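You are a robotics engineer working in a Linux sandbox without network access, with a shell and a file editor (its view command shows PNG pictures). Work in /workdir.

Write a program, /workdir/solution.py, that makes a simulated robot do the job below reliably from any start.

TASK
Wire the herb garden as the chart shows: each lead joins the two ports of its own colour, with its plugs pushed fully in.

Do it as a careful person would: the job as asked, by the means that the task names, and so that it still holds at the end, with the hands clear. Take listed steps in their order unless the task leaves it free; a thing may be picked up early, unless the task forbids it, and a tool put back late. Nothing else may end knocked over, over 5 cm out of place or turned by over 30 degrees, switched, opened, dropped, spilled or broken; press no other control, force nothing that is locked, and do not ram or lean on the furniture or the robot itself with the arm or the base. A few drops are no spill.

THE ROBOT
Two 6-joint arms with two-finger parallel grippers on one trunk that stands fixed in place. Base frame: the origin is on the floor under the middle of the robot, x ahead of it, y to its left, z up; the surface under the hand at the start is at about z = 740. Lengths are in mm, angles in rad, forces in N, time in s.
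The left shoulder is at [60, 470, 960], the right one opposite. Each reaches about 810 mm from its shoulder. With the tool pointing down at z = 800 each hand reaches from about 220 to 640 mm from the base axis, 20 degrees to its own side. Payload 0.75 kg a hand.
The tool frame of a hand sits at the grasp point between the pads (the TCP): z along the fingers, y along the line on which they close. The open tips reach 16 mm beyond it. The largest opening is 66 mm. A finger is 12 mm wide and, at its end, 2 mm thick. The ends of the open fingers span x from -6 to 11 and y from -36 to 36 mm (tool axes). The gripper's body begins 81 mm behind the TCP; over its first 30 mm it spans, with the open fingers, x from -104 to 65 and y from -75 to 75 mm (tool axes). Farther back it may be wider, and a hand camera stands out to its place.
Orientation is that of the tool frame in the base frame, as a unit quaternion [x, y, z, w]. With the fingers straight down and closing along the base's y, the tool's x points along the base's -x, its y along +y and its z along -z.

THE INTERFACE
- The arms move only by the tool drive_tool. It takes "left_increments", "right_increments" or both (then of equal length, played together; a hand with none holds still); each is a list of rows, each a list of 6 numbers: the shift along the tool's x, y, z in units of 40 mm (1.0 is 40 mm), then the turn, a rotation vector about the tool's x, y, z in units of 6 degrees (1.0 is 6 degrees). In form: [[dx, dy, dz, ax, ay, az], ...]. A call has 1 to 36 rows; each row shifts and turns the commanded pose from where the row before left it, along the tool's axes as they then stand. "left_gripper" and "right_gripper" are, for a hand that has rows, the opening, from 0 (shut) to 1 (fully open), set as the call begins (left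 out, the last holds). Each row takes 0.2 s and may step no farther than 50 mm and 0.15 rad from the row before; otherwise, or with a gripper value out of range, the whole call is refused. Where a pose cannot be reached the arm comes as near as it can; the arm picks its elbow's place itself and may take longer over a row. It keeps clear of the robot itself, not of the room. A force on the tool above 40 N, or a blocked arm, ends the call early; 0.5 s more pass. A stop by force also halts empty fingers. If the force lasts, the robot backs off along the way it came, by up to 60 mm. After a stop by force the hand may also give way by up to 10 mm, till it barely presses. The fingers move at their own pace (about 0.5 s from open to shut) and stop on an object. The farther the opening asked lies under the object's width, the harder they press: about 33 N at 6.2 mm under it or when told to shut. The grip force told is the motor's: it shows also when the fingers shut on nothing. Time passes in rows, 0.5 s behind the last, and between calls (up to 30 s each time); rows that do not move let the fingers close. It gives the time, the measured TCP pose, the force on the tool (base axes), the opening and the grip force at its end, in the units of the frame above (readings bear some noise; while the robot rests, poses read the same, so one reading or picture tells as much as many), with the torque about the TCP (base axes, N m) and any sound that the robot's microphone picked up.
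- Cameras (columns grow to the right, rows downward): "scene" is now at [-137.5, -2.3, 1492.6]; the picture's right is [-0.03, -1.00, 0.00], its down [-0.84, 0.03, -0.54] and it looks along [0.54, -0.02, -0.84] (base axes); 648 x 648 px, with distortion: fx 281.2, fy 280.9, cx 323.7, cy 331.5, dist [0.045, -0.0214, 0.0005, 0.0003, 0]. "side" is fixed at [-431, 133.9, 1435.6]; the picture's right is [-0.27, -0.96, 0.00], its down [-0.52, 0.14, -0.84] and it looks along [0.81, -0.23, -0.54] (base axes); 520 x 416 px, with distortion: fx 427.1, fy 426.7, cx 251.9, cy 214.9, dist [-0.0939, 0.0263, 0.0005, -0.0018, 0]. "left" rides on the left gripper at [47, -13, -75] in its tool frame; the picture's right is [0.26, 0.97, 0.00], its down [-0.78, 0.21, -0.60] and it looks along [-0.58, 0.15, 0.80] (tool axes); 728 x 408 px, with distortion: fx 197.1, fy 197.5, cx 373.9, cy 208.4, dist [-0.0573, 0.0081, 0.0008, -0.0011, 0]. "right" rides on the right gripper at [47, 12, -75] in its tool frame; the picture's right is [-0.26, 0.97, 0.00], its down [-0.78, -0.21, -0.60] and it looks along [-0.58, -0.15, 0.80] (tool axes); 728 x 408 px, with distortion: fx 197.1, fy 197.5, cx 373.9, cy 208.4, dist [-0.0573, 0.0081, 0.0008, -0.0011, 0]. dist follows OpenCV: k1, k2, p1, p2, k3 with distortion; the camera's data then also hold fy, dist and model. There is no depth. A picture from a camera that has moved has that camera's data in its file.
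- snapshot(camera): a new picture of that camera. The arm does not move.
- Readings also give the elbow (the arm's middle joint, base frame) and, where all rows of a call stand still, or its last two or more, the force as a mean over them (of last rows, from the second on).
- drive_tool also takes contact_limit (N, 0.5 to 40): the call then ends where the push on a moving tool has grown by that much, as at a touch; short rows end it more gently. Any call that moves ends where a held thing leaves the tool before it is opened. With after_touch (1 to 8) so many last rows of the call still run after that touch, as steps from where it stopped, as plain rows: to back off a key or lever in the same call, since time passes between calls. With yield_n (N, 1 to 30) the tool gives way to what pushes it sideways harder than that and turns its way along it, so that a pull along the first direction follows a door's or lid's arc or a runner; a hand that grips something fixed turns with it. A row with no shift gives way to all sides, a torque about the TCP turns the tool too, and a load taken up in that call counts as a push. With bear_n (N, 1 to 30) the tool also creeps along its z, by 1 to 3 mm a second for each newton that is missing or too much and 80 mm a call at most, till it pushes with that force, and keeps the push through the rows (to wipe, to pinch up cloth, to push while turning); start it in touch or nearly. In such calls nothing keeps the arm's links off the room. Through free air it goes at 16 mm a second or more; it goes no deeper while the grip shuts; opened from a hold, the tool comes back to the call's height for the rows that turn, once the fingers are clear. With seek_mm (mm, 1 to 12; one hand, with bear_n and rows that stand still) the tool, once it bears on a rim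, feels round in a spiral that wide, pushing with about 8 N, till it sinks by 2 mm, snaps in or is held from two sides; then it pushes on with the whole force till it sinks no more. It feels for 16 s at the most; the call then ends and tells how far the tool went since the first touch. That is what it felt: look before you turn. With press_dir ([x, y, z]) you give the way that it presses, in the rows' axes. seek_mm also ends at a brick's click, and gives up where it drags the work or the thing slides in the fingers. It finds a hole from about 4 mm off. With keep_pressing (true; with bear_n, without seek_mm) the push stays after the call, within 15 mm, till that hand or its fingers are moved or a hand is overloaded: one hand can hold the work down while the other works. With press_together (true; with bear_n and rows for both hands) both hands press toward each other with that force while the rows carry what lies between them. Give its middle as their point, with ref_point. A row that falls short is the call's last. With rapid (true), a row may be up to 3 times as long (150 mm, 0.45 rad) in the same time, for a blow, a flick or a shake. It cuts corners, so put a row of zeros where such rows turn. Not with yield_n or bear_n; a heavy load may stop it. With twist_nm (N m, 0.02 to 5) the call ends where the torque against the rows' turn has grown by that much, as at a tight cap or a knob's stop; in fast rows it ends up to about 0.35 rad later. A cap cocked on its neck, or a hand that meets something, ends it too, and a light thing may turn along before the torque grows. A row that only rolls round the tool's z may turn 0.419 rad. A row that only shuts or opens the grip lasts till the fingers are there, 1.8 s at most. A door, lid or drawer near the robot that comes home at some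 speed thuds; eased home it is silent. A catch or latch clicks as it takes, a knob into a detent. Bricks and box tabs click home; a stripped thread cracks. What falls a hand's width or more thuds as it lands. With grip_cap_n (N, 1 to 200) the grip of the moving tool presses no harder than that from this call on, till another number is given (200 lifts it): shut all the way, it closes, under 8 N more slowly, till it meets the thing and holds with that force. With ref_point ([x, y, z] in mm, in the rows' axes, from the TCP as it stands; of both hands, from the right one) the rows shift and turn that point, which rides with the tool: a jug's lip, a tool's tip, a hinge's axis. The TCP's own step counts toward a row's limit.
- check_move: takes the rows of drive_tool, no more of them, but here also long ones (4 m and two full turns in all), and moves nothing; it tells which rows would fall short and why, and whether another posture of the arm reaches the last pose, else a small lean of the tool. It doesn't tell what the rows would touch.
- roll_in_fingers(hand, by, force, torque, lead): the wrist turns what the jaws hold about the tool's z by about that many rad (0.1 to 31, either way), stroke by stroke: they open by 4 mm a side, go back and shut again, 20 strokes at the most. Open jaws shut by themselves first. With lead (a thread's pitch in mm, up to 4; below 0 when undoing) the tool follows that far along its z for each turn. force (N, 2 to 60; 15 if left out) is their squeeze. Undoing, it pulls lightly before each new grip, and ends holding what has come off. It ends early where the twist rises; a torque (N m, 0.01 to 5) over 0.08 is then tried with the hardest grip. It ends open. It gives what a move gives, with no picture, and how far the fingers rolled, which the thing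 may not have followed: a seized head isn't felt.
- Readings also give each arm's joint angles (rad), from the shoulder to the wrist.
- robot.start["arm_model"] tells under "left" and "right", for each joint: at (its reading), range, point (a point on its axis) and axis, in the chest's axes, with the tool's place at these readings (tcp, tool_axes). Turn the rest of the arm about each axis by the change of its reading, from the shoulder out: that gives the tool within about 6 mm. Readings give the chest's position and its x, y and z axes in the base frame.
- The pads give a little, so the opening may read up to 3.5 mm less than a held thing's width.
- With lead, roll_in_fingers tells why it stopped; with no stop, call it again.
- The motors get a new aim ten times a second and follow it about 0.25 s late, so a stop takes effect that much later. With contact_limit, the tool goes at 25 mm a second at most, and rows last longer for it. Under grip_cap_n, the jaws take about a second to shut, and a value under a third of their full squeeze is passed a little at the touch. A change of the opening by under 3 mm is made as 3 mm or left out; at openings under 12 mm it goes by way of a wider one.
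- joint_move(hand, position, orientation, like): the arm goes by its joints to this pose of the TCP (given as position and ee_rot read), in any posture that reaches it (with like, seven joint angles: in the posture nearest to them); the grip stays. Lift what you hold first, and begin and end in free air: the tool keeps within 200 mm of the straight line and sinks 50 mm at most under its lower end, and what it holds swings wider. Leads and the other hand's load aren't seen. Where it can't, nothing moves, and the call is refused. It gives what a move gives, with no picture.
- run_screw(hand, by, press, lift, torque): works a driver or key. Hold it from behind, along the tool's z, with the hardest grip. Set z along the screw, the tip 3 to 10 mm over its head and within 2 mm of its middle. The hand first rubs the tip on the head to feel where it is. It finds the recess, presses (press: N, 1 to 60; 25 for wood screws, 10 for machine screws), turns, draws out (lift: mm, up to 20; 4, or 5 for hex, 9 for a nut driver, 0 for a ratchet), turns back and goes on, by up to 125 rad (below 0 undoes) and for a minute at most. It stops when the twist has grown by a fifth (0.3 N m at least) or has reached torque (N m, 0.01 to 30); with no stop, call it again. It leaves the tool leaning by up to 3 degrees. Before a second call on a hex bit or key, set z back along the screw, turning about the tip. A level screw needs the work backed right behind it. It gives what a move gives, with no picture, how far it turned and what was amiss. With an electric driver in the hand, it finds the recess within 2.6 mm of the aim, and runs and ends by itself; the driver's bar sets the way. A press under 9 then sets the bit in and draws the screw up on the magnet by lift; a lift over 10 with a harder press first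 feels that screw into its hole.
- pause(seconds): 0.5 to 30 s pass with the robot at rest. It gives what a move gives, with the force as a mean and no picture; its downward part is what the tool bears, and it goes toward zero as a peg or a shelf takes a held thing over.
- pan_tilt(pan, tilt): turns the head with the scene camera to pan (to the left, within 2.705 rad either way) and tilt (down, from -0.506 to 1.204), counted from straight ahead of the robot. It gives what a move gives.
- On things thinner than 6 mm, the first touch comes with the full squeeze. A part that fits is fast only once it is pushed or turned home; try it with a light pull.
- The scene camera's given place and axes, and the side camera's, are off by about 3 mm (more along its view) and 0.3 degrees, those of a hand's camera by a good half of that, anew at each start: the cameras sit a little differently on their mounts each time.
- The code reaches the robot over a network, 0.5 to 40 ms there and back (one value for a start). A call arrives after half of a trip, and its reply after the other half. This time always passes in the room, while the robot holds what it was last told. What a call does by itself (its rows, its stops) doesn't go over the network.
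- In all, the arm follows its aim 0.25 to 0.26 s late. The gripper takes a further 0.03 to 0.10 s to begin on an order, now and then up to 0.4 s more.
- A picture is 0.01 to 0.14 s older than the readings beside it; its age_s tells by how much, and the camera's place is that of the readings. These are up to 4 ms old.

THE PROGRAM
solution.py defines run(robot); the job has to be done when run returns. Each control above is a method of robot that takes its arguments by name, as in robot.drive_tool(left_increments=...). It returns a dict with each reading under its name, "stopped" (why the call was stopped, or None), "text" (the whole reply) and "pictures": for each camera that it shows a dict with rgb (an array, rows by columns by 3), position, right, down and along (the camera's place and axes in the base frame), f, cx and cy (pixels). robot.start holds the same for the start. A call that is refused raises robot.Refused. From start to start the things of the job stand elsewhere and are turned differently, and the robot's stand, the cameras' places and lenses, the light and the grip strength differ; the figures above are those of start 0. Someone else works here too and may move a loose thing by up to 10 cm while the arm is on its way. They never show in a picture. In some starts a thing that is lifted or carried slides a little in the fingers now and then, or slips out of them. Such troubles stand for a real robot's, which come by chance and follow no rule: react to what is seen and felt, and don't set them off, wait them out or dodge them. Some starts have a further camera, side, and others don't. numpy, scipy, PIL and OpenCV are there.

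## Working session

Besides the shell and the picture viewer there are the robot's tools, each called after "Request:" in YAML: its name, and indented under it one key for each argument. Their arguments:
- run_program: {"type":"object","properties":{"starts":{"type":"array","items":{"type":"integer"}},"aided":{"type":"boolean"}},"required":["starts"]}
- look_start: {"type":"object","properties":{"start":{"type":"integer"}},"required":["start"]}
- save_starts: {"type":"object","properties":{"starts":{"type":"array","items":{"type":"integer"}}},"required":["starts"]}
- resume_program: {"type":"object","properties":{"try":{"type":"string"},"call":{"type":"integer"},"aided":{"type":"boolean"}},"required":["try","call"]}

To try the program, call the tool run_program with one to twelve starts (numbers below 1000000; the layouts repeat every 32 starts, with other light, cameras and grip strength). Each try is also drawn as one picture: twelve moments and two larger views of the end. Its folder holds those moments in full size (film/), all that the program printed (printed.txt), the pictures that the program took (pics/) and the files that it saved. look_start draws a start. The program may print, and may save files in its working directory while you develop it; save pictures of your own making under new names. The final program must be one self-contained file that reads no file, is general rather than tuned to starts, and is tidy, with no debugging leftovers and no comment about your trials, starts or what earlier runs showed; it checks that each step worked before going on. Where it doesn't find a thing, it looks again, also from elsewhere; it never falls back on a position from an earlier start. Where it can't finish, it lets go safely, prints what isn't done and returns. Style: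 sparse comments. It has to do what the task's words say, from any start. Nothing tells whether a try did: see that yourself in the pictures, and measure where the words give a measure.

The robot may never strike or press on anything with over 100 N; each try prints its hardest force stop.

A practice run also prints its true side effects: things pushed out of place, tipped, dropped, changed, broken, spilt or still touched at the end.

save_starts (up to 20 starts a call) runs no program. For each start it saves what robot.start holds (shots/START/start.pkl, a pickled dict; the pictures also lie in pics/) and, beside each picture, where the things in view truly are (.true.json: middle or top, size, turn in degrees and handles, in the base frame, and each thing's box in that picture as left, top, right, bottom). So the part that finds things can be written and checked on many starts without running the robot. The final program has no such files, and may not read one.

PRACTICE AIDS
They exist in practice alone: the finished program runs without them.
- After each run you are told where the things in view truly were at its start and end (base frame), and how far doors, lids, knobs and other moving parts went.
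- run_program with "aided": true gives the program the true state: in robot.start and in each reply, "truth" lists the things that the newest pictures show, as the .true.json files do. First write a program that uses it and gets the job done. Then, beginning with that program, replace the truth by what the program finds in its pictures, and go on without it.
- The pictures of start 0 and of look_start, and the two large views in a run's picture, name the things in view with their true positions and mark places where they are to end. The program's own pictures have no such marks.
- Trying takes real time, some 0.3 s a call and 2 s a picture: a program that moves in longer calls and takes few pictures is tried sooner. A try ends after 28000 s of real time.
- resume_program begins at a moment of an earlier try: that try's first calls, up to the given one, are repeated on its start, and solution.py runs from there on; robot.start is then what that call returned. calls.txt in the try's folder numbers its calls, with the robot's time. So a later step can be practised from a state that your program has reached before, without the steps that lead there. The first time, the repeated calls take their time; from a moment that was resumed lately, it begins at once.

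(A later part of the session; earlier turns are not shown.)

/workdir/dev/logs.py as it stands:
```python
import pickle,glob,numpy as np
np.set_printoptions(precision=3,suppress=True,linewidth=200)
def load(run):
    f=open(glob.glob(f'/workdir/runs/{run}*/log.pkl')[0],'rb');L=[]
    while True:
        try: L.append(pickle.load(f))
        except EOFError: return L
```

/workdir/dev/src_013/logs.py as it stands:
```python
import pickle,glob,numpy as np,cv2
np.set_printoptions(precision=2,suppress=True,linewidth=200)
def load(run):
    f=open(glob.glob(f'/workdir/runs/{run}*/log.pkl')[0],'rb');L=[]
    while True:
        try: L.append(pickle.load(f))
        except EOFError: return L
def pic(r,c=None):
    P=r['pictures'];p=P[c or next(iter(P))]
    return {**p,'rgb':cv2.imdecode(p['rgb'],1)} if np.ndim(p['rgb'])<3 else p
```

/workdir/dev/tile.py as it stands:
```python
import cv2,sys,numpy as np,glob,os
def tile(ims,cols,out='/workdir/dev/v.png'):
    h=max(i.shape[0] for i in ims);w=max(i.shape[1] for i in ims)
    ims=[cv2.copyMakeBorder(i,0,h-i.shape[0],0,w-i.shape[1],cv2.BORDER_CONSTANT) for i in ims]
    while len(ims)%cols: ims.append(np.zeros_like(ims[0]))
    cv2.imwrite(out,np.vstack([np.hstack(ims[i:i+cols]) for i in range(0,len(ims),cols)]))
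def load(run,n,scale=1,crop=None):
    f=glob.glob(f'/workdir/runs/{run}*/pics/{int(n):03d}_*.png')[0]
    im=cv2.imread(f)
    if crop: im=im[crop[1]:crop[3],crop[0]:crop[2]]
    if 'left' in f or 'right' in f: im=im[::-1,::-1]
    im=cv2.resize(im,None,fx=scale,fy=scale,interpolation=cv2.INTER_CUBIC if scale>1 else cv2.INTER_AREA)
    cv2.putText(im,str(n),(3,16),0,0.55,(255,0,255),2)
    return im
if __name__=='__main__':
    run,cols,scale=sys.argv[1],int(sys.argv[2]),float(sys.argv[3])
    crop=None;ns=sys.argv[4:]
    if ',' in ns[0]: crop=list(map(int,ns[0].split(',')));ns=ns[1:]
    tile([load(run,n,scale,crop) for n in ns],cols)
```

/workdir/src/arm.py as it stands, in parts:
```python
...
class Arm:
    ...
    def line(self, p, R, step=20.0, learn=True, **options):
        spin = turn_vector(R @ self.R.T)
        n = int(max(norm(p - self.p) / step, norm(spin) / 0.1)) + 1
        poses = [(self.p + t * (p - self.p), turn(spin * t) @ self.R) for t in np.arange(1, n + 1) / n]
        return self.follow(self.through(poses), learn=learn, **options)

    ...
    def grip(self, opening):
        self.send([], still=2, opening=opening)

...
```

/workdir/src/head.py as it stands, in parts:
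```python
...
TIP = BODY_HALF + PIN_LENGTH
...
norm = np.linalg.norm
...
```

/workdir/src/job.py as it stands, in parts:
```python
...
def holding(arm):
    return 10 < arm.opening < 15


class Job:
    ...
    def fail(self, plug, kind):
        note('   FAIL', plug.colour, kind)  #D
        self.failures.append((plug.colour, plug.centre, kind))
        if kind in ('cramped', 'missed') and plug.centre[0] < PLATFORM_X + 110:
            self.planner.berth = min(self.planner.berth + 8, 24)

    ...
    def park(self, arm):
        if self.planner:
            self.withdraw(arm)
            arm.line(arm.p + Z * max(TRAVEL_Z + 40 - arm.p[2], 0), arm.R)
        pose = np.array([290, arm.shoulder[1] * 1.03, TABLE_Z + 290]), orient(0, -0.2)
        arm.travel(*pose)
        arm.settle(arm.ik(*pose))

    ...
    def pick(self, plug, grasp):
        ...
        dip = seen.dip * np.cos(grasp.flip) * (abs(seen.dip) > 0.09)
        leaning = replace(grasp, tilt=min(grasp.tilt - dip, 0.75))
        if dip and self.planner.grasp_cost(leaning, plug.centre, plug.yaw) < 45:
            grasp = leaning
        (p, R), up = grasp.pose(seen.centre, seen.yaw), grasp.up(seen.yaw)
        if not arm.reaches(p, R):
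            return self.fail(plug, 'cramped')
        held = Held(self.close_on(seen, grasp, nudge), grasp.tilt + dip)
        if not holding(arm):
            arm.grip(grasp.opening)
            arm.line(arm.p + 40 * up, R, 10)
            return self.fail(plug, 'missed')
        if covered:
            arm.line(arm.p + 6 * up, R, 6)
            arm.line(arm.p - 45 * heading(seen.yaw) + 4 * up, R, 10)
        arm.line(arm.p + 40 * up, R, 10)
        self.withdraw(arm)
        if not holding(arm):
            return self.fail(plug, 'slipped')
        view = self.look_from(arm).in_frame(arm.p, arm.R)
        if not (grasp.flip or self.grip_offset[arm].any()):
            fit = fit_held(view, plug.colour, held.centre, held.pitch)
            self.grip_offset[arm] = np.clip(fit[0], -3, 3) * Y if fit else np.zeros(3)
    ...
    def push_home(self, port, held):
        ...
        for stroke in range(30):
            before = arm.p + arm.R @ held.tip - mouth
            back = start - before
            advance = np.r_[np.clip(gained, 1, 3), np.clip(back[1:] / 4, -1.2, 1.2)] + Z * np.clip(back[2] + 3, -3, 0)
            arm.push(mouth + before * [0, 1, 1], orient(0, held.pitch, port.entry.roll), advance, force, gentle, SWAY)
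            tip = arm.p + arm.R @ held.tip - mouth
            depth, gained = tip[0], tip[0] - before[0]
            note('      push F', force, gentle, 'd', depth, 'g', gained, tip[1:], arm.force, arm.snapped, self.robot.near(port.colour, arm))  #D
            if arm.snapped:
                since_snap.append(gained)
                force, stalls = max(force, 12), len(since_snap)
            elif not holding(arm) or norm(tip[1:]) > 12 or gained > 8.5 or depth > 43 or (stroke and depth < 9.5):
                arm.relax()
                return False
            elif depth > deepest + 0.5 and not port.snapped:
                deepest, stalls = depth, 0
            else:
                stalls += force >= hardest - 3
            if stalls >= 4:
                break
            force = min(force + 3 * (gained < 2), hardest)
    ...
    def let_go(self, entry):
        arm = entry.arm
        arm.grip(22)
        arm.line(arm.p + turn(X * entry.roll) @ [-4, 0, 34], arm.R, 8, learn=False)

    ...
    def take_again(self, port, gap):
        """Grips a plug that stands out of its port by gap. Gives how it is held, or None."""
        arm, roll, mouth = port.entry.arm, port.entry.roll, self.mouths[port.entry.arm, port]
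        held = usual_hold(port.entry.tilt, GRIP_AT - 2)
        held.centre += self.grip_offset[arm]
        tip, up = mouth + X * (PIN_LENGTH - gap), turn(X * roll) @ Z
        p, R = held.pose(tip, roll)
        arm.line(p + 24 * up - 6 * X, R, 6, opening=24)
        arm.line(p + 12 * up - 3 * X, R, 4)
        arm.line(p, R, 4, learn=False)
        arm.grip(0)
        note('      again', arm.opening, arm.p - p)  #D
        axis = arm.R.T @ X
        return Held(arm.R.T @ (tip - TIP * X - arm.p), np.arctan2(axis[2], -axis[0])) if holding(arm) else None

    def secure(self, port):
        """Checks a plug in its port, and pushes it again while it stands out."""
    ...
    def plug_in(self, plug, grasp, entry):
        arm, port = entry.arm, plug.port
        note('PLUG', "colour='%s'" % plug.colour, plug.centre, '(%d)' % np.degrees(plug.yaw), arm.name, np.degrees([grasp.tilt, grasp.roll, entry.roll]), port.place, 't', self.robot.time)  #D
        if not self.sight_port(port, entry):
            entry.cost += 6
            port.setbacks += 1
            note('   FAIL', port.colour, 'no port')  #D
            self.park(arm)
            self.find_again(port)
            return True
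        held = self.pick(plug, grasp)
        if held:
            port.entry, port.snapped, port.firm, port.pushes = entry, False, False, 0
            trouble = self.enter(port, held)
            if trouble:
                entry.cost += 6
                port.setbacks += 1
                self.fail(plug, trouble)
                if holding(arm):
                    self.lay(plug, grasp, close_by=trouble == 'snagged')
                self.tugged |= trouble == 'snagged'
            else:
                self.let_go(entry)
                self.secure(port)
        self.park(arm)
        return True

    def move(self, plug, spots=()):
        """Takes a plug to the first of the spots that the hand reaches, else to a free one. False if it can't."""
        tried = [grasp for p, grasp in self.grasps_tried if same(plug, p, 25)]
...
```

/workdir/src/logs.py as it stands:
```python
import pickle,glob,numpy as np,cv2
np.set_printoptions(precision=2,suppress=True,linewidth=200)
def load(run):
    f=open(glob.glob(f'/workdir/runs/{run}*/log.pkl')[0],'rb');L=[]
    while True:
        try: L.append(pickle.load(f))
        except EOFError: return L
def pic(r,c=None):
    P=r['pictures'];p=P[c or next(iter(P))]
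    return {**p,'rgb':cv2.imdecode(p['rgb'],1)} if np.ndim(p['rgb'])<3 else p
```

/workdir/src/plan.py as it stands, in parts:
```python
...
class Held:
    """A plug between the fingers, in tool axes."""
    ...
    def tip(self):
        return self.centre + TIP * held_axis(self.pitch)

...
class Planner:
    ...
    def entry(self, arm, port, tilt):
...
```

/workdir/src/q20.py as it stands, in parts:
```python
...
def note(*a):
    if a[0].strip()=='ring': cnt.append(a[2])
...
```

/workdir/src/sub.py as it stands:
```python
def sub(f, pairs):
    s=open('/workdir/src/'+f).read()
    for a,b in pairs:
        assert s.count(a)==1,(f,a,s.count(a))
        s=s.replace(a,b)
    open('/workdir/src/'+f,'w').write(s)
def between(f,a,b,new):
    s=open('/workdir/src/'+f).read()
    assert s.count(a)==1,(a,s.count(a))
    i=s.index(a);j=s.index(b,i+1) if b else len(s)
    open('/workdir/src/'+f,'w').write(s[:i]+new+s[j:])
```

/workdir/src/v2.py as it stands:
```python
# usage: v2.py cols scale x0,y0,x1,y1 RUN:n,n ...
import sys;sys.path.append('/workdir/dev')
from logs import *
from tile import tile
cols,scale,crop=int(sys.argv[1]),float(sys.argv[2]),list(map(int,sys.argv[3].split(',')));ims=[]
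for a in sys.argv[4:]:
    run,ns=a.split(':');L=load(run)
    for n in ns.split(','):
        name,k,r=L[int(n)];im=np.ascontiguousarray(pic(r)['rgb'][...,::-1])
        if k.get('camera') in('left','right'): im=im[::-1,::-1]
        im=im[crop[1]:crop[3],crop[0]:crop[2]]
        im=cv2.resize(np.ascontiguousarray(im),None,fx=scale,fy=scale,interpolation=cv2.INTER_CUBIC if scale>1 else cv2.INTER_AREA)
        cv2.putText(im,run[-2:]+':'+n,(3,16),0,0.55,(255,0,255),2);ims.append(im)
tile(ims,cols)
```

```bash
cd /workdir/src; grep -c "left the tool" ../runs/02[3-7]*/notes.txt | grep -v ':0' | sed 's/.*runs.//; s/.notes.txt//' | tr '\n' ' '; echo; grep -h "again" ../runs/02[3-7]*/notes.txt | tr -s ' ' | tr '\n' ';'; echo; python3 v2.py 3 1.5 220,100,508,300 027_start245:789,798,807,815,823,832
```

```text
023_start195:1 025_start222:1 027_start238:2 027_start243:1 027_start245:2 
 again 12.60 [ 1.7 -0. -0.5]; again 12.60 [-0.6 0.4 0.8]; again 12.20 [ 0.6 0.2 -0.7]; again 12.60 [ 1.4 -0.9 0.5]; again 12.60 [0. 1.7 0.3]; again 12.50 [ 1.1 2.6 -0.6]; again 12.50 [3.6 2.9 1.5]; again 12.70 [-0.4 -0.1 0.1]; again 12.50 [ 0.3 0.5 -0.3]; again 12.50 [0.5 0.3 0.4]; again 12.60 [-0.9 0.3 0.1]; again 12.60 [-0.1 0.4 0.5]; again 12.60 [-0. 0.2 0.1]; again 12.60 [-0.6 0.5 1.1]; again 12.60 [1.3 0.1 0.8]; again 13.50 [ 2.4 0.3 -0.2]; again 12.60 [-1.7 -0. -0.6]; again 12.20 [ 2.2 -0.1 -0. ]; again 12.50 [-0. -1.2 -0.2]; again 12.90 [ 0.9 -0.2 -0.6]; again 12.70 [ 0.3 0.1 -1.9]; again 12.60 [-0.4 -0.1 0.3]; again 12.50 [1.6 1. 0.7]; again 0.00 [ 0.5 -0.3 3.7]; again 0.00 [1.4 0.6 2.1]; again 12.20 [ 1.5 0.9 -0.6]; again 0.00 [ 0.3 -0. 3.5]; again 0.00 [0.6 1.1 2. ]; again 0.00 [2.7 1.5 4.6];
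```

View /workdir/dev/v.png

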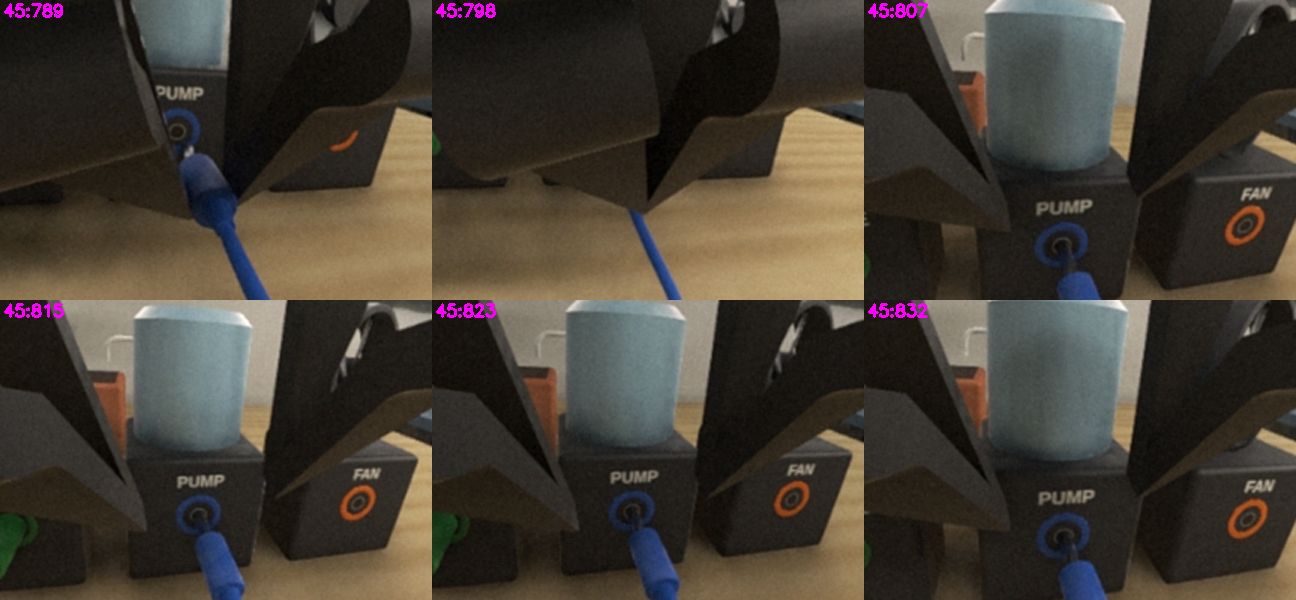

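```bash
cd /workdir/src; for f in head vis arm plan job; do cp $f.py ${f}_027.py; done; cat > e2.py <<'E'
from sub import *
sub('job.py',[('''            if arm.snapped:
                since_snap.append(gained)
                force, stalls = max(force, 12), len(since_snap)
            elif not holding(arm) or norm(tip[1:]) > 12 or gained > 8.5 or depth > 43 or (stroke and depth < 9.5):
''','''            if not holding(arm):
                break
            if arm.snapped:
                since_snap.append(gained)
                force, stalls = max(force, 12), len(since_snap)
            elif norm(tip[1:]) > 12 or gained > 8.5 or depth > 43 or (stroke and depth < 9.5):
'''),
('''        arm.line(p, R, 4, learn=False)
        arm.grip(0)
        note('      again', arm.opening, arm.p - p)  #D
        axis = arm.R.T @ X
        return Held(arm.R.T @ (tip - TIP * X - arm.p), np.arctan2(axis[2], -axis[0])) if holding(arm) else None
''','''        droop = gap / 7
        for lower in (droop + 2, droop + 7):
            arm.line(p - lower * up, R, 4, learn=False, opening=24)
            high = (arm.p - p) @ up + lower
            if high > 1.5:
                arm.line(p - (lower + min(high, 5)) * up, R, 4, learn=False)
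            arm.grip(0)
            note('      again', arm.opening, arm.p - p, gap)  #D
            if holding(arm):
                axis = arm.R.T @ X
                return Held(arm.R.T @ (tip - TIP * X - arm.p), np.arctan2(axis[2], -axis[0]))
            arm.grip(24)
        return None
'''),
('''            if trouble:
                entry.cost += 6
                port.setbacks += 1
                self.fail(plug, trouble)
''','''            if trouble:
                self.fail(plug, trouble)
'''),
('''                self.let_go(entry)
                self.secure(port)
        self.park(arm)
''','''                self.let_go(entry)
                self.secure(port)
            if not port.filled:
                entry.cost += 6
                port.setbacks += 1
        self.park(arm)
'''),
])
E
python3 e2.py; sh mk; sed -n '/def push_home/,/def plug_in/p' job.py | grep -v '#D'; grep -n "" ../runs/027_start245/calls.txt | sed -n '795,800p' | cut -c1-150
```

```text
    def push_home(self, port, held):
        """Pushes in short steps, swaying, and harder where the plug doesn't yield, till it goes no farther.

        False if the plug behaves as one that stands on the face beside the port.
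        """
        arm, mouth = port.entry.arm, self.mouths[port.entry.arm, port]
        arm.snapped, force, gained, deepest, stalls, since_snap = False, 6.0, 3.0, 0.0, 0, []
        hardest = 21 if port.snapped else 33
        gentle = max(np.sqrt(max(33 ** 2 - norm(self.drag[1:]) ** 2, 0)) + self.drag[0], 5)
        start = arm.p + arm.R @ held.tip - mouth - 1.5 * Z
        for stroke in range(30):
            before = arm.p + arm.R @ held.tip - mouth
            back = start - before
            advance = np.r_[np.clip(gained, 1, 3), np.clip(back[1:] / 4, -1.2, 1.2)] + Z * np.clip(back[2] + 3, -3, 0)
            arm.push(mouth + before * [0, 1, 1], orient(0, held.pitch, port.entry.roll), advance, force, gentle, SWAY)
            tip = arm.p + arm.R @ held.tip - mouth
            depth, gained = tip[0], tip[0] - before[0]
            if not holding(arm):
                break
            if arm.snapped:
                since_snap.append(gained)
                force, stalls = max(force, 12), len(since_snap)
            elif norm(tip[1:]) > 12 or gained > 8.5 or depth > 43 or (stroke and depth < 9.5):
                arm.relax()
                return False
            elif depth > deepest + 0.5 and not port.snapped:
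                deepest, stalls = depth, 0
            else:
                stalls += force >= hardest - 3
            if stalls >= 4:
                break
            force = min(force + 3 * (gained < 2), hardest)
        arm.relax()
        port.firm = port.snapped or sum(since_snap) > 2.5
        port.snapped |= arm.snapped
        port.pushes += 1
        return True

    def let_go(self, entry):
        arm = entry.arm
        arm.grip(22)
        arm.line(arm.p + turn(X * entry.roll) @ [-4, 0, 34], arm.R, 8, learn=False)

    def inspect(self, port):
        """Looks how far the plug is in, from above it. Gives the gap between body and face, or None."""
        arm, gap = port.entry.arm, None
        for shift in ((0, 0, 0), (-12, 4, 4), (10, -4, 8)):
            arm.line(arm.p + shift, arm.R, 8, learn=False, opening=42)
            view = self.look_from(arm)
            mouth = find_arch(view, port.colour, self.mouths[arm, port])
            gap = None if mouth is None else fit_seated(view, port.colour, mouth)
            if gap is not None:
                break
        port.filled = port.snapped or gap is not None
        port.home = port.firm if gap is None else gap < (3.0 if port.firm else 1.5 if port.pushes > 2 else -9)
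        return gap

    def take_again(self, port, gap):
        """Grips a plug that stands out of its port by gap. Gives how it is held, or None."""
        arm, roll, mouth = port.entry.arm, port.entry.roll, self.mouths[port.entry.arm, port]
        held = usual_hold(port.entry.tilt, GRIP_AT - 2)
        held.centre += self.grip_offset[arm]
        tip, up = mouth + X * (PIN_LENGTH - gap), turn(X * roll) @ Z
        p, R = held.pose(tip, roll)
        arm.line(p + 24 * up - 6 * X, R, 6, opening=24)
        arm.line(p + 12 * up - 3 * X, R, 4)
        droop = gap / 7
        for lower in (droop + 2, droop + 7):
            arm.line(p - lower * up, R, 4, learn=False, opening=24)
            high = (arm.p - p) @ up + lower
            if high > 1.5:
                arm.line(p - (lower + min(high, 5)) * up, R, 4, learn=False)
            arm.grip(0)
            if holding(arm):
                axis = arm.R.T @ X
                return Held(arm.R.T @ (tip - TIP * X - arm.p), np.arctan2(axis[2], -axis[0]))
            arm.grip(24)
        return None

    def secure(self, port):
        """Checks a plug in its port, and pushes it again while it stands out."""
        for pushes_left in (2, 1, 0):
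            gap = self.inspect(port)
            if port.home or not (port.filled and pushes_left):
                return
            held = self.take_again(port, max(gap or 0, 0))
            if held:
                self.push_home(port, held)
            self.let_go(port.entry)

    def revisit(self, port):
        port.visits += 1
        entry = port.entry
        p, R = usual_hold(entry.tilt).pose(self.mouths[entry.arm, port] + X * PIN_LENGTH, entry.roll)
        if self.approach(entry.arm, p + turn(X * entry.roll) @ [-4, 0, 34], R, (p - X * PIN_LENGTH, R), opening=42):
            self.secure(port)
        self.park(entry.arm)

    def plug_in(self, plug, grasp, entry):
795:795 1046.5 s drive_tool
796:796 1048.3 s drive_tool
797:797 1049.4 s drive_tool
798:798 1049.4 s snapshot
799:799 1050.5 s drive_tool
800:800 1051.4 s drive_tool
```

Request:
run_program:
  starts: [245,238,243,246,247,248,249,250,251,252,253,254]
  aided: true

```text
start 245: the program ran to its end; ended at 1265 s after 954 calls; force stops 7, the hardest at 40 N; side effects: none; picture: runs/028_start245/film.png
truly, at the start (base frame, mm): red lead middle [505.0, -10.0, 743.0]; red plug middle [512.0, 291.0, 747.0], turned -1.0 degrees; red plug middle [494.0, -311.0, 747.0], turned 178.0 degrees; yellow lead middle [436.0, -143.0, 744.0]; yellow plug middle [432.0, 70.0, 747.0], turned 1.0 degrees; yellow plug middle [438.0, -355.0, 747.0], turned -180.0 degrees; green lead middle [405.0, 27.0, 744.0]; green plug middle [408.0, 227.0, 747.0], turned 179.0 degrees; green plug middle [404.0, -173.0, 747.0], turned 0.0 degrees; blue lead middle [483.0, -213.0, 744.0]; blue plug middle [534.0, 70.0, 747.0], turned -13.0 degrees; blue plug middle [449.0, -497.0, 747.0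], turned 174.0 degrees; orange lead middle [347.0, -209.0, 743.0]; orange plug middle [348.0, 107.0, 747.0], turned 0.0 degrees; orange plug middle [344.0, -525.0, 747.0], turned 179.0 degrees
truly, at the end (base frame, mm): red lead middle [410.0, 108.0, 758.0]; red plug middle [551.0, 250.0, 782.0], turned -90.0 degrees; red plug middle [551.0, -58.0, 782.0], turned -90.0 degrees; yellow lead middle [438.0, 50.0, 764.0]; yellow plug middle [551.0, 115.0, 782.0], turned -89.0 degrees; yellow plug middle [551.0, -16.0, 782.0], turned 91.0 degrees; green lead middle [444.0, -240.0, 762.0]; green plug middle [551.0, -184.0, 782.0], turned 88.0 degrees; green plug middle [551.0, -290.0, 782.0], turned 92.0 degrees; blue lead middle [421.0, -258.0, 758.0]; blue plug middle [551.0, -100.0, 782.0], turned 89.0 degrees; blue plug middle [551.0, -380.0, 782.0], turned 90.0 degrees; orange lead middle [403.0, -308.0, 756.0]; orange plug middle [551.0, -142.0, 782.0], turned 89.0 degrees; orange plug middle [551.0, -480.0, 782.0], turned -90.0 degrees

start 238: the program ran to its end; ended at 1338 s after 948 calls; force stops 3, the hardest at 43 N; side effects: none; picture: runs/028_start238/film.png
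truly, at the start (base frame, mm): red lead middle [354.0, -3.0, 744.0]; red plug middle [361.0, 298.0, 747.0], turned 177.0 degrees; red plug middle [346.0, -304.0, 747.0], turned -2.0 degrees; yellow lead middle [443.0, -52.0, 744.0]; yellow plug middle [437.0, 160.0, 747.0], turned 3.0 degrees; yellow plug middle [435.0, -264.0, 747.0], turned 176.0 degrees; green lead middle [465.0, 95.0, 744.0]; green plug middle [470.0, 294.0, 747.0], turned 178.0 degrees; green plug middle [459.0, -105.0, 747.0], turned -3.0 degrees; blue lead middle [348.0, -218.0, 743.0]; blue plug middle [328.0, 66.0, 747.0], turned -7.0 degrees; blue plug middle [386.0, -503.0, 747.0], turned -176.0 degrees; orange lead middle [352.0, 108.0, 744.0]; orange plug middle [318.0, 422.0, 747.0], turned -175.0 degrees; orange plug middle [384.0, -206.0, 747.0], turned 1.0 degrees
truly, at the end (base frame, mm): red lead middle [358.0, 146.0, 758.0]; red plug middle [501.0, 300.0, 782.0], turned -91.0 degrees; red plug middle [501.0, -8.0, 782.0], turned -91.0 degrees; yellow lead middle [389.0, 100.0, 762.0]; yellow plug middle [501.0, 165.0, 782.0], turned -89.0 degrees; yellow plug middle [501.0, 34.0, 782.0], turned 90.0 degrees; green lead middle [394.0, -189.0, 762.0]; green plug middle [501.0, -134.0, 782.0], turned 89.0 degrees; green plug middle [501.0, -240.0, 782.0], turned -92.0 degrees; blue lead middle [366.0, -204.0, 757.0]; blue plug middle [501.0, -50.0, 782.0], turned 90.0 degrees; blue plug middle [501.0, -330.0, 782.0], turned -90.0 degrees; orange lead middle [353.0, -260.0, 757.0]; orange plug middle [500.0, -92.0, 782.0], turned 89.0 degrees; orange plug middle [501.0, -430.0, 782.0], turned -90.0 degrees

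start 243: the program ran to its end; ended at 1123 s after 806 calls; force stops 2, the hardest at 40 N; side effects: none; picture: runs/028_start243/film.png
truly, at the start (base frame, mm): red lead middle [455.0, -50.0, 743.0]; red plug middle [444.0, 251.0, 747.0], turned 3.0 degrees; red plug middle [465.0, -350.0, 747.0], turned -179.0 degrees; yellow lead middle [401.0, -73.0, 744.0]; yellow plug middle [359.0, 133.0, 753.0], turned 123.0 degrees; yellow plug middle [410.0, -285.0, 747.0], turned 179.0 degrees; green lead middle [346.0, -16.0, 744.0]; green plug middle [354.0, 184.0, 747.0], turned -3.0 degrees; green plug middle [334.0, -216.0, 747.0], turned 176.0 degrees; blue lead middle [323.0, -111.0, 743.0]; blue plug middle [322.0, 176.0, 747.0], turned 1.0 degrees; blue plug middle [323.0, -398.0, 747.0], turned 179.0 degrees; orange lead middle [397.0, 72.0, 743.0]; orange plug middle [419.0, 387.0, 747.0], turned -4.0 degrees; orange plug middle [373.0, -243.0, 747.0], turned 175.0 degrees
truly, at the end (base frame, mm): red lead middle [358.0, 145.0, 757.0]; red plug middle [501.0, 300.0, 782.0], turned 91.0 degrees; red plug middle [501.0, -8.0, 782.0], turned 90.0 degrees; yellow lead middle [389.0, 101.0, 761.0]; yellow plug middle [501.0, 165.0, 782.0], turned -89.0 degrees; yellow plug middle [501.0, 34.0, 782.0], turned 92.0 degrees; green lead middle [393.0, -190.0, 765.0]; green plug middle [501.0, -134.0, 782.0], turned 90.0 degrees; green plug middle [501.0, -240.0, 782.0], turned 91.0 degrees; blue lead middle [362.0, -189.0, 759.0]; blue plug middle [501.0, -50.0, 782.0], turned 87.0 degrees; blue plug middle [501.0, -330.0, 782.0], turned -102.0 degrees; orange lead middle [357.0, -277.0, 755.0]; orange plug middle [501.0, -92.0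, 782.0], turned -9.0 degrees; orange plug middle [501.0, -430.0, 782.0], turned 93.0 degrees

start 246: the program ran to its end; ended at 1118 s after 826 calls; force stops 4, the hardest at 40 N; side effects: none; picture: runs/028_start246/film.png
truly, at the start (base frame, mm): red lead middle [475.0, -28.0, 743.0]; red plug middle [455.0, 272.0, 747.0], turned 4.0 degrees; red plug middle [494.0, -328.0, 747.0], turned -177.0 degrees; yellow lead middle [529.0, 49.0, 744.0]; yellow plug middle [528.0, 262.0, 747.0], turned 1.0 degrees; yellow plug middle [528.0, -163.0, 747.0], turned 180.0 degrees; green lead middle [406.0, 59.0, 744.0]; green plug middle [415.0, 259.0, 747.0], turned 177.0 degrees; green plug middle [399.0, -141.0, 747.0], turned -2.0 degrees; blue lead middle [387.0, -36.0, 743.0]; blue plug middle [379.0, 251.0, 747.0], turned 2.0 degrees; blue plug middle [393.0, -322.0, 747.0], turned -179.0 degrees; orange lead middle [357.0, 67.0, 743.0]; orange plug middle [375.0, 382.0, 747.0], turned -3.0 degrees; orange plug middle [336.0, -248.0, 747.0], turned 176.0 degrees
truly, at the end (base frame, mm): red lead middle [408.0, 197.0, 757.0]; red plug middle [551.0, 350.0, 782.0], turned -90.0 degrees; red plug middle [551.0, 42.0, 782.0], turned 92.0 degrees; yellow lead middle [439.0, 151.0, 761.0]; yellow plug middle [551.0, 215.0, 782.0], turned -89.0 degrees; yellow plug middle [551.0, 84.0, 782.0], turned 91.0 degrees; green lead middle [444.0, -140.0, 763.0]; green plug middle [551.0, -84.0, 782.0], turned 90.0 degrees; green plug middle [551.0, -190.0, 782.0], turned 91.0 degrees; blue lead middle [415.0, -153.0, 760.0]; blue plug middle [551.0, 0.0, 782.0], turned -91.0 degrees; blue plug middle [551.0, -280.0, 782.0], turned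 -86.0 degrees; orange lead middle [403.0, -212.0, 757.0]; orange plug middle [551.0, -42.0, 782.0], turned 89.0 degrees; orange plug middle [551.0, -380.0, 782.0], turned 116.0 degrees

start 247: the program ran to its end; ended at 1348 s after 1000 calls; force stops 7, the hardest at 40 N; side effects: none; picture: runs/028_start247/film.png
truly, at the start (base frame, mm): red lead middle [384.0, 1.0, 744.0]; red plug middle [332.0, 295.0, 747.0], turned 2.0 degrees; red plug middle [445.0, -293.0, 747.0], turned -169.0 degrees; yellow lead middle [392.0, -100.0, 746.0]; yellow plug middle [415.0, 112.0, 747.0], turned 179.0 degrees; yellow plug middle [355.0, -309.0, 747.0], turned -10.0 degrees; green lead middle [358.0, 18.0, 745.0]; green plug middle [393.0, 212.0, 747.0], turned -7.0 degrees; green plug middle [248.0, -133.0, 747.0], turned 120.0 degrees; blue lead middle [360.0, -153.0, 744.0]; blue plug middle [334.0, 130.0, 747.0], turned -4.0 degrees; blue plug middle [413.0, -433.0, 747.0], turned -175.0 degrees; orange lead middle [332.0, 38.0, 743.0]; orange plug middle [386.0, 349.0, 747.0], turned -10.0 degrees; orange plug middle [281.0, -274.0, 747.0], turned 170.0 degrees; wiring chart middle [726.0, 369.0, 865.0], turned -58.0 degrees
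truly, at the end (base frame, mm): red lead middle [357.0, 144.0, 759.0]; red plug middle [501.0, 300.0, 782.0], turned -90.0 degrees; red plug middle [501.0, -8.0, 782.0], turned -90.0 degrees; yellow lead middle [389.0, 101.0, 762.0]; yellow plug middle [501.0, 165.0, 782.0], turned 90.0 degrees; yellow plug middle [501.0, 34.0, 782.0], turned 91.0 degrees; green lead middle [391.0, -186.0, 764.0]; green plug middle [501.0, -134.0, 782.0], turned -90.0 degrees; green plug middle [501.0, -240.0, 782.0], turned -89.0 degrees; blue lead middle [371.0, -216.0, 759.0]; blue plug middle [501.0, -50.0, 782.0], turned 90.0 degrees; blue plug middle [501.0, -330.0, 782.0], turned 91.0 degrees; orange lead middle [357.0, -248.0, 755.0]; orange plug middle [501.0, -92.0, 782.0], turned 89.0 degrees; orange plug middle [501.0, -430.0, 782.0], turned 90.0 degrees

start 248: the program ran to its end; ended at 1163 s after 860 calls; force stops 1, the hardest at 40 N; side effects: none; picture: runs/028_start248/film.png
truly, at the start (base frame, mm): red lead middle [474.0, -59.0, 743.0]; red plug middle [467.0, 242.0, 747.0], turned 2.0 degrees; red plug middle [479.0, -360.0, 747.0], turned -179.0 degrees; yellow lead middle [374.0, -86.0, 744.0]; yellow plug middle [388.0, 126.0, 747.0], turned -3.0 degrees; yellow plug middle [358.0, -298.0, 747.0], turned 175.0 degrees; green lead middle [427.0, 54.0, 745.0]; green plug middle [387.0, 250.0, 747.0], turned -166.0 degrees; green plug middle [458.0, -144.0, 747.0], turned 7.0 degrees; blue lead middle [317.0, -199.0, 743.0]; blue plug middle [311.0, 88.0, 747.0], turned 2.0 degrees; blue plug middle [322.0, -486.0, 747.0], turned -179.0 degrees; orange lead middle [418.0, 54.0, 743.0]; orange plug middle [391.0, 368.0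, 747.0], turned 5.0 degrees; orange plug middle [445.0, -261.0, 747.0], turned -176.0 degrees
truly, at the end (base frame, mm): red lead middle [359.0, 148.0, 758.0]; red plug middle [501.0, 300.0, 782.0], turned 90.0 degrees; red plug middle [501.0, -8.0, 782.0], turned 90.0 degrees; yellow lead middle [389.0, 101.0, 762.0]; yellow plug middle [501.0, 165.0, 782.0], turned 89.0 degrees; yellow plug middle [501.0, 34.0, 782.0], turned 90.0 degrees; green lead middle [393.0, -189.0, 764.0]; green plug middle [501.0, -134.0, 782.0], turned 89.0 degrees; green plug middle [501.0, -240.0, 782.0], turned -93.0 degrees; blue lead middle [362.0, -190.0, 759.0]; blue plug middle [501.0, -50.0, 782.0], turned 89.0 degrees; blue plug middle [501.0, -330.0, 782.0], turned -95.0 degrees; orange lead middle [357.0, -276.0, 756.0]; orange plug middle [501.0, -92.0, 782.0], turned 89.0 degrees; orange plug middle [501.0, -430.0, 782.0], turned 90.0 degrees

start 249: the program ran to its end; ended at 1269 s after 961 calls; force stops 2, the hardest at 40 N; side effects: none; picture: runs/028_start249/film.png
truly, at the start (base frame, mm): red lead middle [411.0, 90.0, 743.0]; red plug middle [370.0, 388.0, 747.0], turned -174.0 degrees; red plug middle [452.0, -209.0, 747.0], turned -175.0 degrees; yellow lead middle [408.0, -184.0, 748.0]; yellow plug middle [405.0, 25.0, 747.0], turned 13.0 degrees; yellow plug middle [368.0, -391.0, 747.0], turned 170.0 degrees; green lead middle [368.0, -46.0, 745.0]; green plug middle [385.0, 152.0, 747.0], turned -177.0 degrees; green plug middle [356.0, -243.0, 747.0], turned 5.0 degrees; blue lead middle [424.0, -194.0, 743.0]; blue plug middle [456.0, 87.0, 747.0], turned -2.0 degrees; blue plug middle [379.0, -474.0, 747.0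], turned 178.0 degrees; orange lead middle [376.0, -140.0, 744.0]; orange plug middle [341.0, 170.0, 747.0], turned -3.0 degrees; orange plug middle [436.0, -446.0, 747.0], turned 179.0 degrees
truly, at the end (base frame, mm): red lead middle [360.0, 164.0, 757.0]; red plug middle [501.0, 300.0, 782.0], turned -90.0 degrees; red plug middle [501.0, -8.0, 782.0], turned -90.0 degrees; yellow lead middle [388.0, 101.0, 764.0]; yellow plug middle [501.0, 165.0, 782.0], turned 90.0 degrees; yellow plug middle [501.0, 34.0, 782.0], turned 91.0 degrees; green lead middle [393.0, -189.0, 764.0]; green plug middle [501.0, -134.0, 782.0], turned 89.0 degrees; green plug middle [501.0, -240.0, 782.0], turned -91.0 degrees; blue lead middle [362.0, -190.0, 758.0]; blue plug middle [501.0, -50.0, 782.0], turned 90.0 degrees; blue plug middle [501.0, -330.0, 782.0], turned 90.0 degrees; orange lead middle [357.0, -276.0, 754.0]; orange plug middle [501.0, -92.0, 782.0], turned 89.0 degrees; orange plug middle [501.0, -430.0, 782.0], turned 91.0 degrees

start 250: the program ran to its end; ended at 1143 s after 823 calls; force stops 0; side effects: none; picture: runs/028_start250/film.png
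truly, at the start (base frame, mm): red lead middle [479.0, -30.0, 743.0]; red plug middle [460.0, 269.0, 747.0], turned 5.0 degrees; red plug middle [502.0, -328.0, 747.0], turned 180.0 degrees; yellow lead middle [475.0, -84.0, 744.0]; yellow plug middle [506.0, 126.0, 747.0], turned -6.0 degrees; yellow plug middle [463.0, -295.0, 747.0], turned -176.0 degrees; green lead middle [410.0, 44.0, 746.0]; green plug middle [417.0, 237.0, 747.0], turned 6.0 degrees; green plug middle [319.0, -123.0, 749.0], turned 153.0 degrees; blue lead middle [410.0, -138.0, 743.0]; blue plug middle [385.0, 145.0, 747.0], turned 3.0 degrees; blue plug middle [416.0, -423.0, 747.0], turned -177.0 degrees; orange lead middle [340.0, -88.0, 743.0]; orange plug middle [338.0, 228.0, 747.0], turned 1.0 degrees; orange plug middle [339.0, -404.0, 747.0], turned 180.0 degrees
truly, at the end (base frame, mm): red lead middle [408.0, 151.0, 756.0]; red plug middle [551.0, 300.0, 782.0], turned 90.0 degrees; red plug middle [551.0, -8.0, 782.0], turned 90.0 degrees; yellow lead middle [438.0, 103.0, 760.0]; yellow plug middle [551.0, 165.0, 782.0], turned -90.0 degrees; yellow plug middle [551.0, 34.0, 782.0], turned -90.0 degrees; green lead middle [444.0, -190.0, 762.0]; green plug middle [551.0, -134.0, 782.0], turned 89.0 degrees; green plug middle [551.0, -240.0, 782.0], turned 93.0 degrees; blue lead middle [415.0, -200.0, 757.0]; blue plug middle [551.0, -50.0, 782.0], turned 89.0 degrees; blue plug middle [551.0, -330.0, 782.0], turned -95.0 degrees; orange lead middle [403.0, -258.0, 756.0]; orange plug middle [551.0, -92.0, 782.0], turned 89.0 degrees; orange plug middle [551.0, -430.0, 782.0], turned 94.0 degrees

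start 251: the program ran to its end; ended at 1497 s after 1121 calls; force stops 0; side effects: none; picture: runs/028_start251/film.png
truly, at the start (base frame, mm): red lead middle [372.0, -105.0, 744.0]; red plug middle [345.0, 193.0, 747.0], turned 9.0 degrees; red plug middle [406.0, -402.0, 747.0], turned 180.0 degrees; yellow lead middle [350.0, -187.0, 744.0]; yellow plug middle [341.0, 25.0, 747.0], turned -180.0 degrees; yellow plug middle [372.0, -398.0, 747.0], turned 6.0 degrees; green lead middle [408.0, -46.0, 744.0]; green plug middle [406.0, 154.0, 747.0], turned -180.0 degrees; green plug middle [411.0, -246.0, 747.0], turned 1.0 degrees; blue lead middle [353.0, -293.0, 743.0]; blue plug middle [406.0, -12.0, 747.0], turned -16.0 degrees; blue plug middle [309.0, -576.0, 747.0], turned 173.0 degrees; orange lead middle [273.0, -234.0, 743.0]; orange plug middle [284.0, 82.0, 747.0], turned -2.0 degrees; orange plug middle [261.0, -550.0, 747.0], turned 177.0 degrees
truly, at the end (base frame, mm): red lead middle [308.0, 46.0, 757.0]; red plug middle [451.0, 200.0, 782.0], turned -90.0 degrees; red plug middle [451.0, -108.0, 782.0], turned -91.0 degrees; yellow lead middle [339.0, 1.0, 760.0]; yellow plug middle [451.0, 65.0, 782.0], turned -90.0 degrees; yellow plug middle [451.0, -66.0, 782.0], turned -91.0 degrees; green lead middle [344.0, -291.0, 762.0]; green plug middle [451.0, -234.0, 782.0], turned 89.0 degrees; green plug middle [451.0, -340.0, 782.0], turned -92.0 degrees; blue lead middle [317.0, -308.0, 758.0]; blue plug middle [451.0, -150.0, 782.0], turned 90.0 degrees; blue plug middle [451.0, -430.0, 782.0], turned 90.0 degrees; orange lead middle [303.0, -359.0, 757.0]; orange plug middle [451.0, -192.0, 782.0], turned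 -88.0 degrees; orange plug middle [451.0, -530.0, 782.0], turned -90.0 degrees

start 252: the program ran to its end; ended at 1157 s after 833 calls; force stops 6, the hardest at 56 N; side effects: none; picture: runs/028_start252/film.png
truly, at the start (base frame, mm): red lead middle [352.0, -128.0, 743.0]; red plug middle [401.0, 169.0, 747.0], turned -9.0 degrees; red plug middle [301.0, -425.0, 747.0], turned 170.0 degrees; yellow lead middle [415.0, -170.0, 744.0]; yellow plug middle [413.0, 43.0, 747.0], turned 1.0 degrees; yellow plug middle [415.0, -382.0, 747.0], turned 180.0 degrees; green lead middle [314.0, -98.0, 744.0]; green plug middle [337.0, 101.0, 747.0], turned 173.0 degrees; green plug middle [293.0, -296.0, 747.0], turned -6.0 degrees; blue lead middle [250.0, -264.0, 744.0]; blue plug middle [272.0, 20.0, 747.0], turned -4.0 degrees; blue plug middle [226.0, -549.0, 747.0], turned 176.0 degrees; orange lead middle [253.0, -132.0, 743.0]; orange plug middle [255.0, 184.0, 747.0], turned 0.0 degrees; orange plug middle [246.0, -447.0, 747.0], turned 176.0 degrees
truly, at the end (base frame, mm): red lead middle [308.0, 45.0, 757.0]; red plug middle [451.0, 200.0, 782.0], turned -88.0 degrees; red plug middle [451.0, -108.0, 782.0], turned -92.0 degrees; yellow lead middle [339.0, 2.0, 761.0]; yellow plug middle [451.0, 65.0, 782.0], turned -89.0 degrees; yellow plug middle [451.0, -66.0, 782.0], turned -91.0 degrees; green lead middle [344.0, -290.0, 762.0]; green plug middle [451.0, -234.0, 782.0], turned 88.0 degrees; green plug middle [451.0, -340.0, 782.0], turned 96.0 degrees; blue lead middle [315.0, -302.0, 757.0]; blue plug middle [451.0, -150.0, 782.0], turned 89.0 degrees; blue plug middle [451.0, -430.0, 782.0], turned -89.0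 degrees; orange lead middle [303.0, -359.0, 758.0]; orange plug middle [451.0, -192.0, 782.0], turned -89.0 degrees; orange plug middle [451.0, -530.0, 782.0], turned -89.0 degrees

start 253: the program ran to its end; ended at 1160 s after 841 calls; force stops 2, the hardest at 40 N; side effects: none; picture: runs/028_start253/film.png
truly, at the start (base frame, mm): red lead middle [490.0, 157.0, 743.0]; red plug middle [509.0, 458.0, 747.0], turned -3.0 degrees; red plug middle [470.0, -143.0, 747.0], turned 176.0 degrees; yellow lead middle [484.0, -133.0, 744.0]; yellow plug middle [463.0, 77.0, 747.0], turned 179.0 degrees; yellow plug middle [523.0, -342.0, 747.0], turned 12.0 degrees; green lead middle [426.0, 59.0, 744.0]; green plug middle [448.0, 257.0, 747.0], turned 173.0 degrees; green plug middle [407.0, -141.0, 747.0], turned -5.0 degrees; blue lead middle [383.0, -161.0, 743.0]; blue plug middle [384.0, 126.0, 747.0], turned 0.0 degrees; blue plug middle [379.0, -448.0, 747.0], turned 179.0 degrees; orange lead middle [357.0, 54.0, 743.0]; orange plug middle [364.0, 370.0, 747.0], turned -1.0 degrees; orange plug middle [349.0, -262.0, 747.0], turned 178.0 degrees
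truly, at the end (base frame, mm): red lead middle [409.0, 211.0, 758.0]; red plug middle [551.0, 350.0, 782.0], turned -90.0 degrees; red plug middle [551.0, 42.0, 782.0], turned -90.0 degrees; yellow lead middle [438.0, 150.0, 764.0]; yellow plug middle [551.0, 215.0, 782.0], turned 89.0 degrees; yellow plug middle [551.0, 84.0, 782.0], turned 91.0 degrees; green lead middle [444.0, -139.0, 762.0]; green plug middle [551.0, -84.0, 782.0], turned 89.0 degrees; green plug middle [551.0, -190.0, 782.0], turned -92.0 degrees; blue lead middle [416.0, -155.0, 758.0]; blue plug middle [551.0, 0.0, 782.0], turned 89.0 degrees; blue plug middle [551.0, -280.0, 782.0], turned -94.0 degrees; orange lead middle [403.0, -209.0, 756.0]; orange plug middle [551.0, -42.0, 782.0], turned 90.0 degrees; orange plug middle [551.0, -380.0, 782.0], turned 91.0 degrees

start 254: the program ran to its end; ended at 1846 s after 1418 calls; force stops 20, the hardest at 47 N; side effects: none; picture: runs/028_start254/film.png
truly, at the start (base frame, mm): red lead middle [485.0, 7.0, 743.0]; red plug middle [480.0, 308.0, 747.0], turned 2.0 degrees; red plug middle [481.0, -294.0, 747.0], turned 176.0 degrees; yellow lead middle [499.0, -284.0, 744.0]; yellow plug middle [541.0, -76.0, 747.0], turned 165.0 degrees; yellow plug middle [474.0, -495.0, 747.0], turned -5.0 degrees; green lead middle [471.0, 7.0, 745.0]; green plug middle [412.0, 198.0, 747.0], turned -165.0 degrees; green plug middle [535.0, -183.0, 747.0], turned 7.0 degrees; blue lead middle [406.0, -276.0, 743.0]; blue plug middle [386.0, 11.0, 747.0], turned 4.0 degrees; blue plug middle [424.0, -562.0, 747.0], turned -177.0 degrees; orange lead middle [355.0, -111.0, 743.0]; orange plug middle [362.0, 205.0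, 747.0], turned -1.0 degrees; orange plug middle [345.0, -427.0, 747.0], turned 178.0 degrees
truly, at the end (base frame, mm): red lead middle [408.0, 48.0, 757.0]; red plug middle [551.0, 200.0, 782.0], turned -90.0 degrees; red plug middle [551.0, -108.0, 782.0], turned -91.0 degrees; yellow lead middle [439.0, 0.0, 760.0]; yellow plug middle [551.0, 65.0, 782.0], turned -90.0 degrees; yellow plug middle [551.0, -66.0, 782.0], turned -91.0 degrees; green lead middle [444.0, -290.0, 762.0]; green plug middle [551.0, -234.0, 782.0], turned -88.0 degrees; green plug middle [551.0, -340.0, 782.0], turned -91.0 degrees; blue lead middle [414.0, -299.0, 758.0]; blue plug middle [551.0, -150.0, 782.0], turned -88.0 degrees; blue plug middle [551.0, -430.0, 782.0], turned 91.0 degrees; orange lead middle [402.0, -357.0, 758.0]; orange plug middle [551.0, -192.0, 782.0], turned 89.0 degrees; orange plug middle [551.0, -530.0, 782.0], turned -91.0 degrees
```

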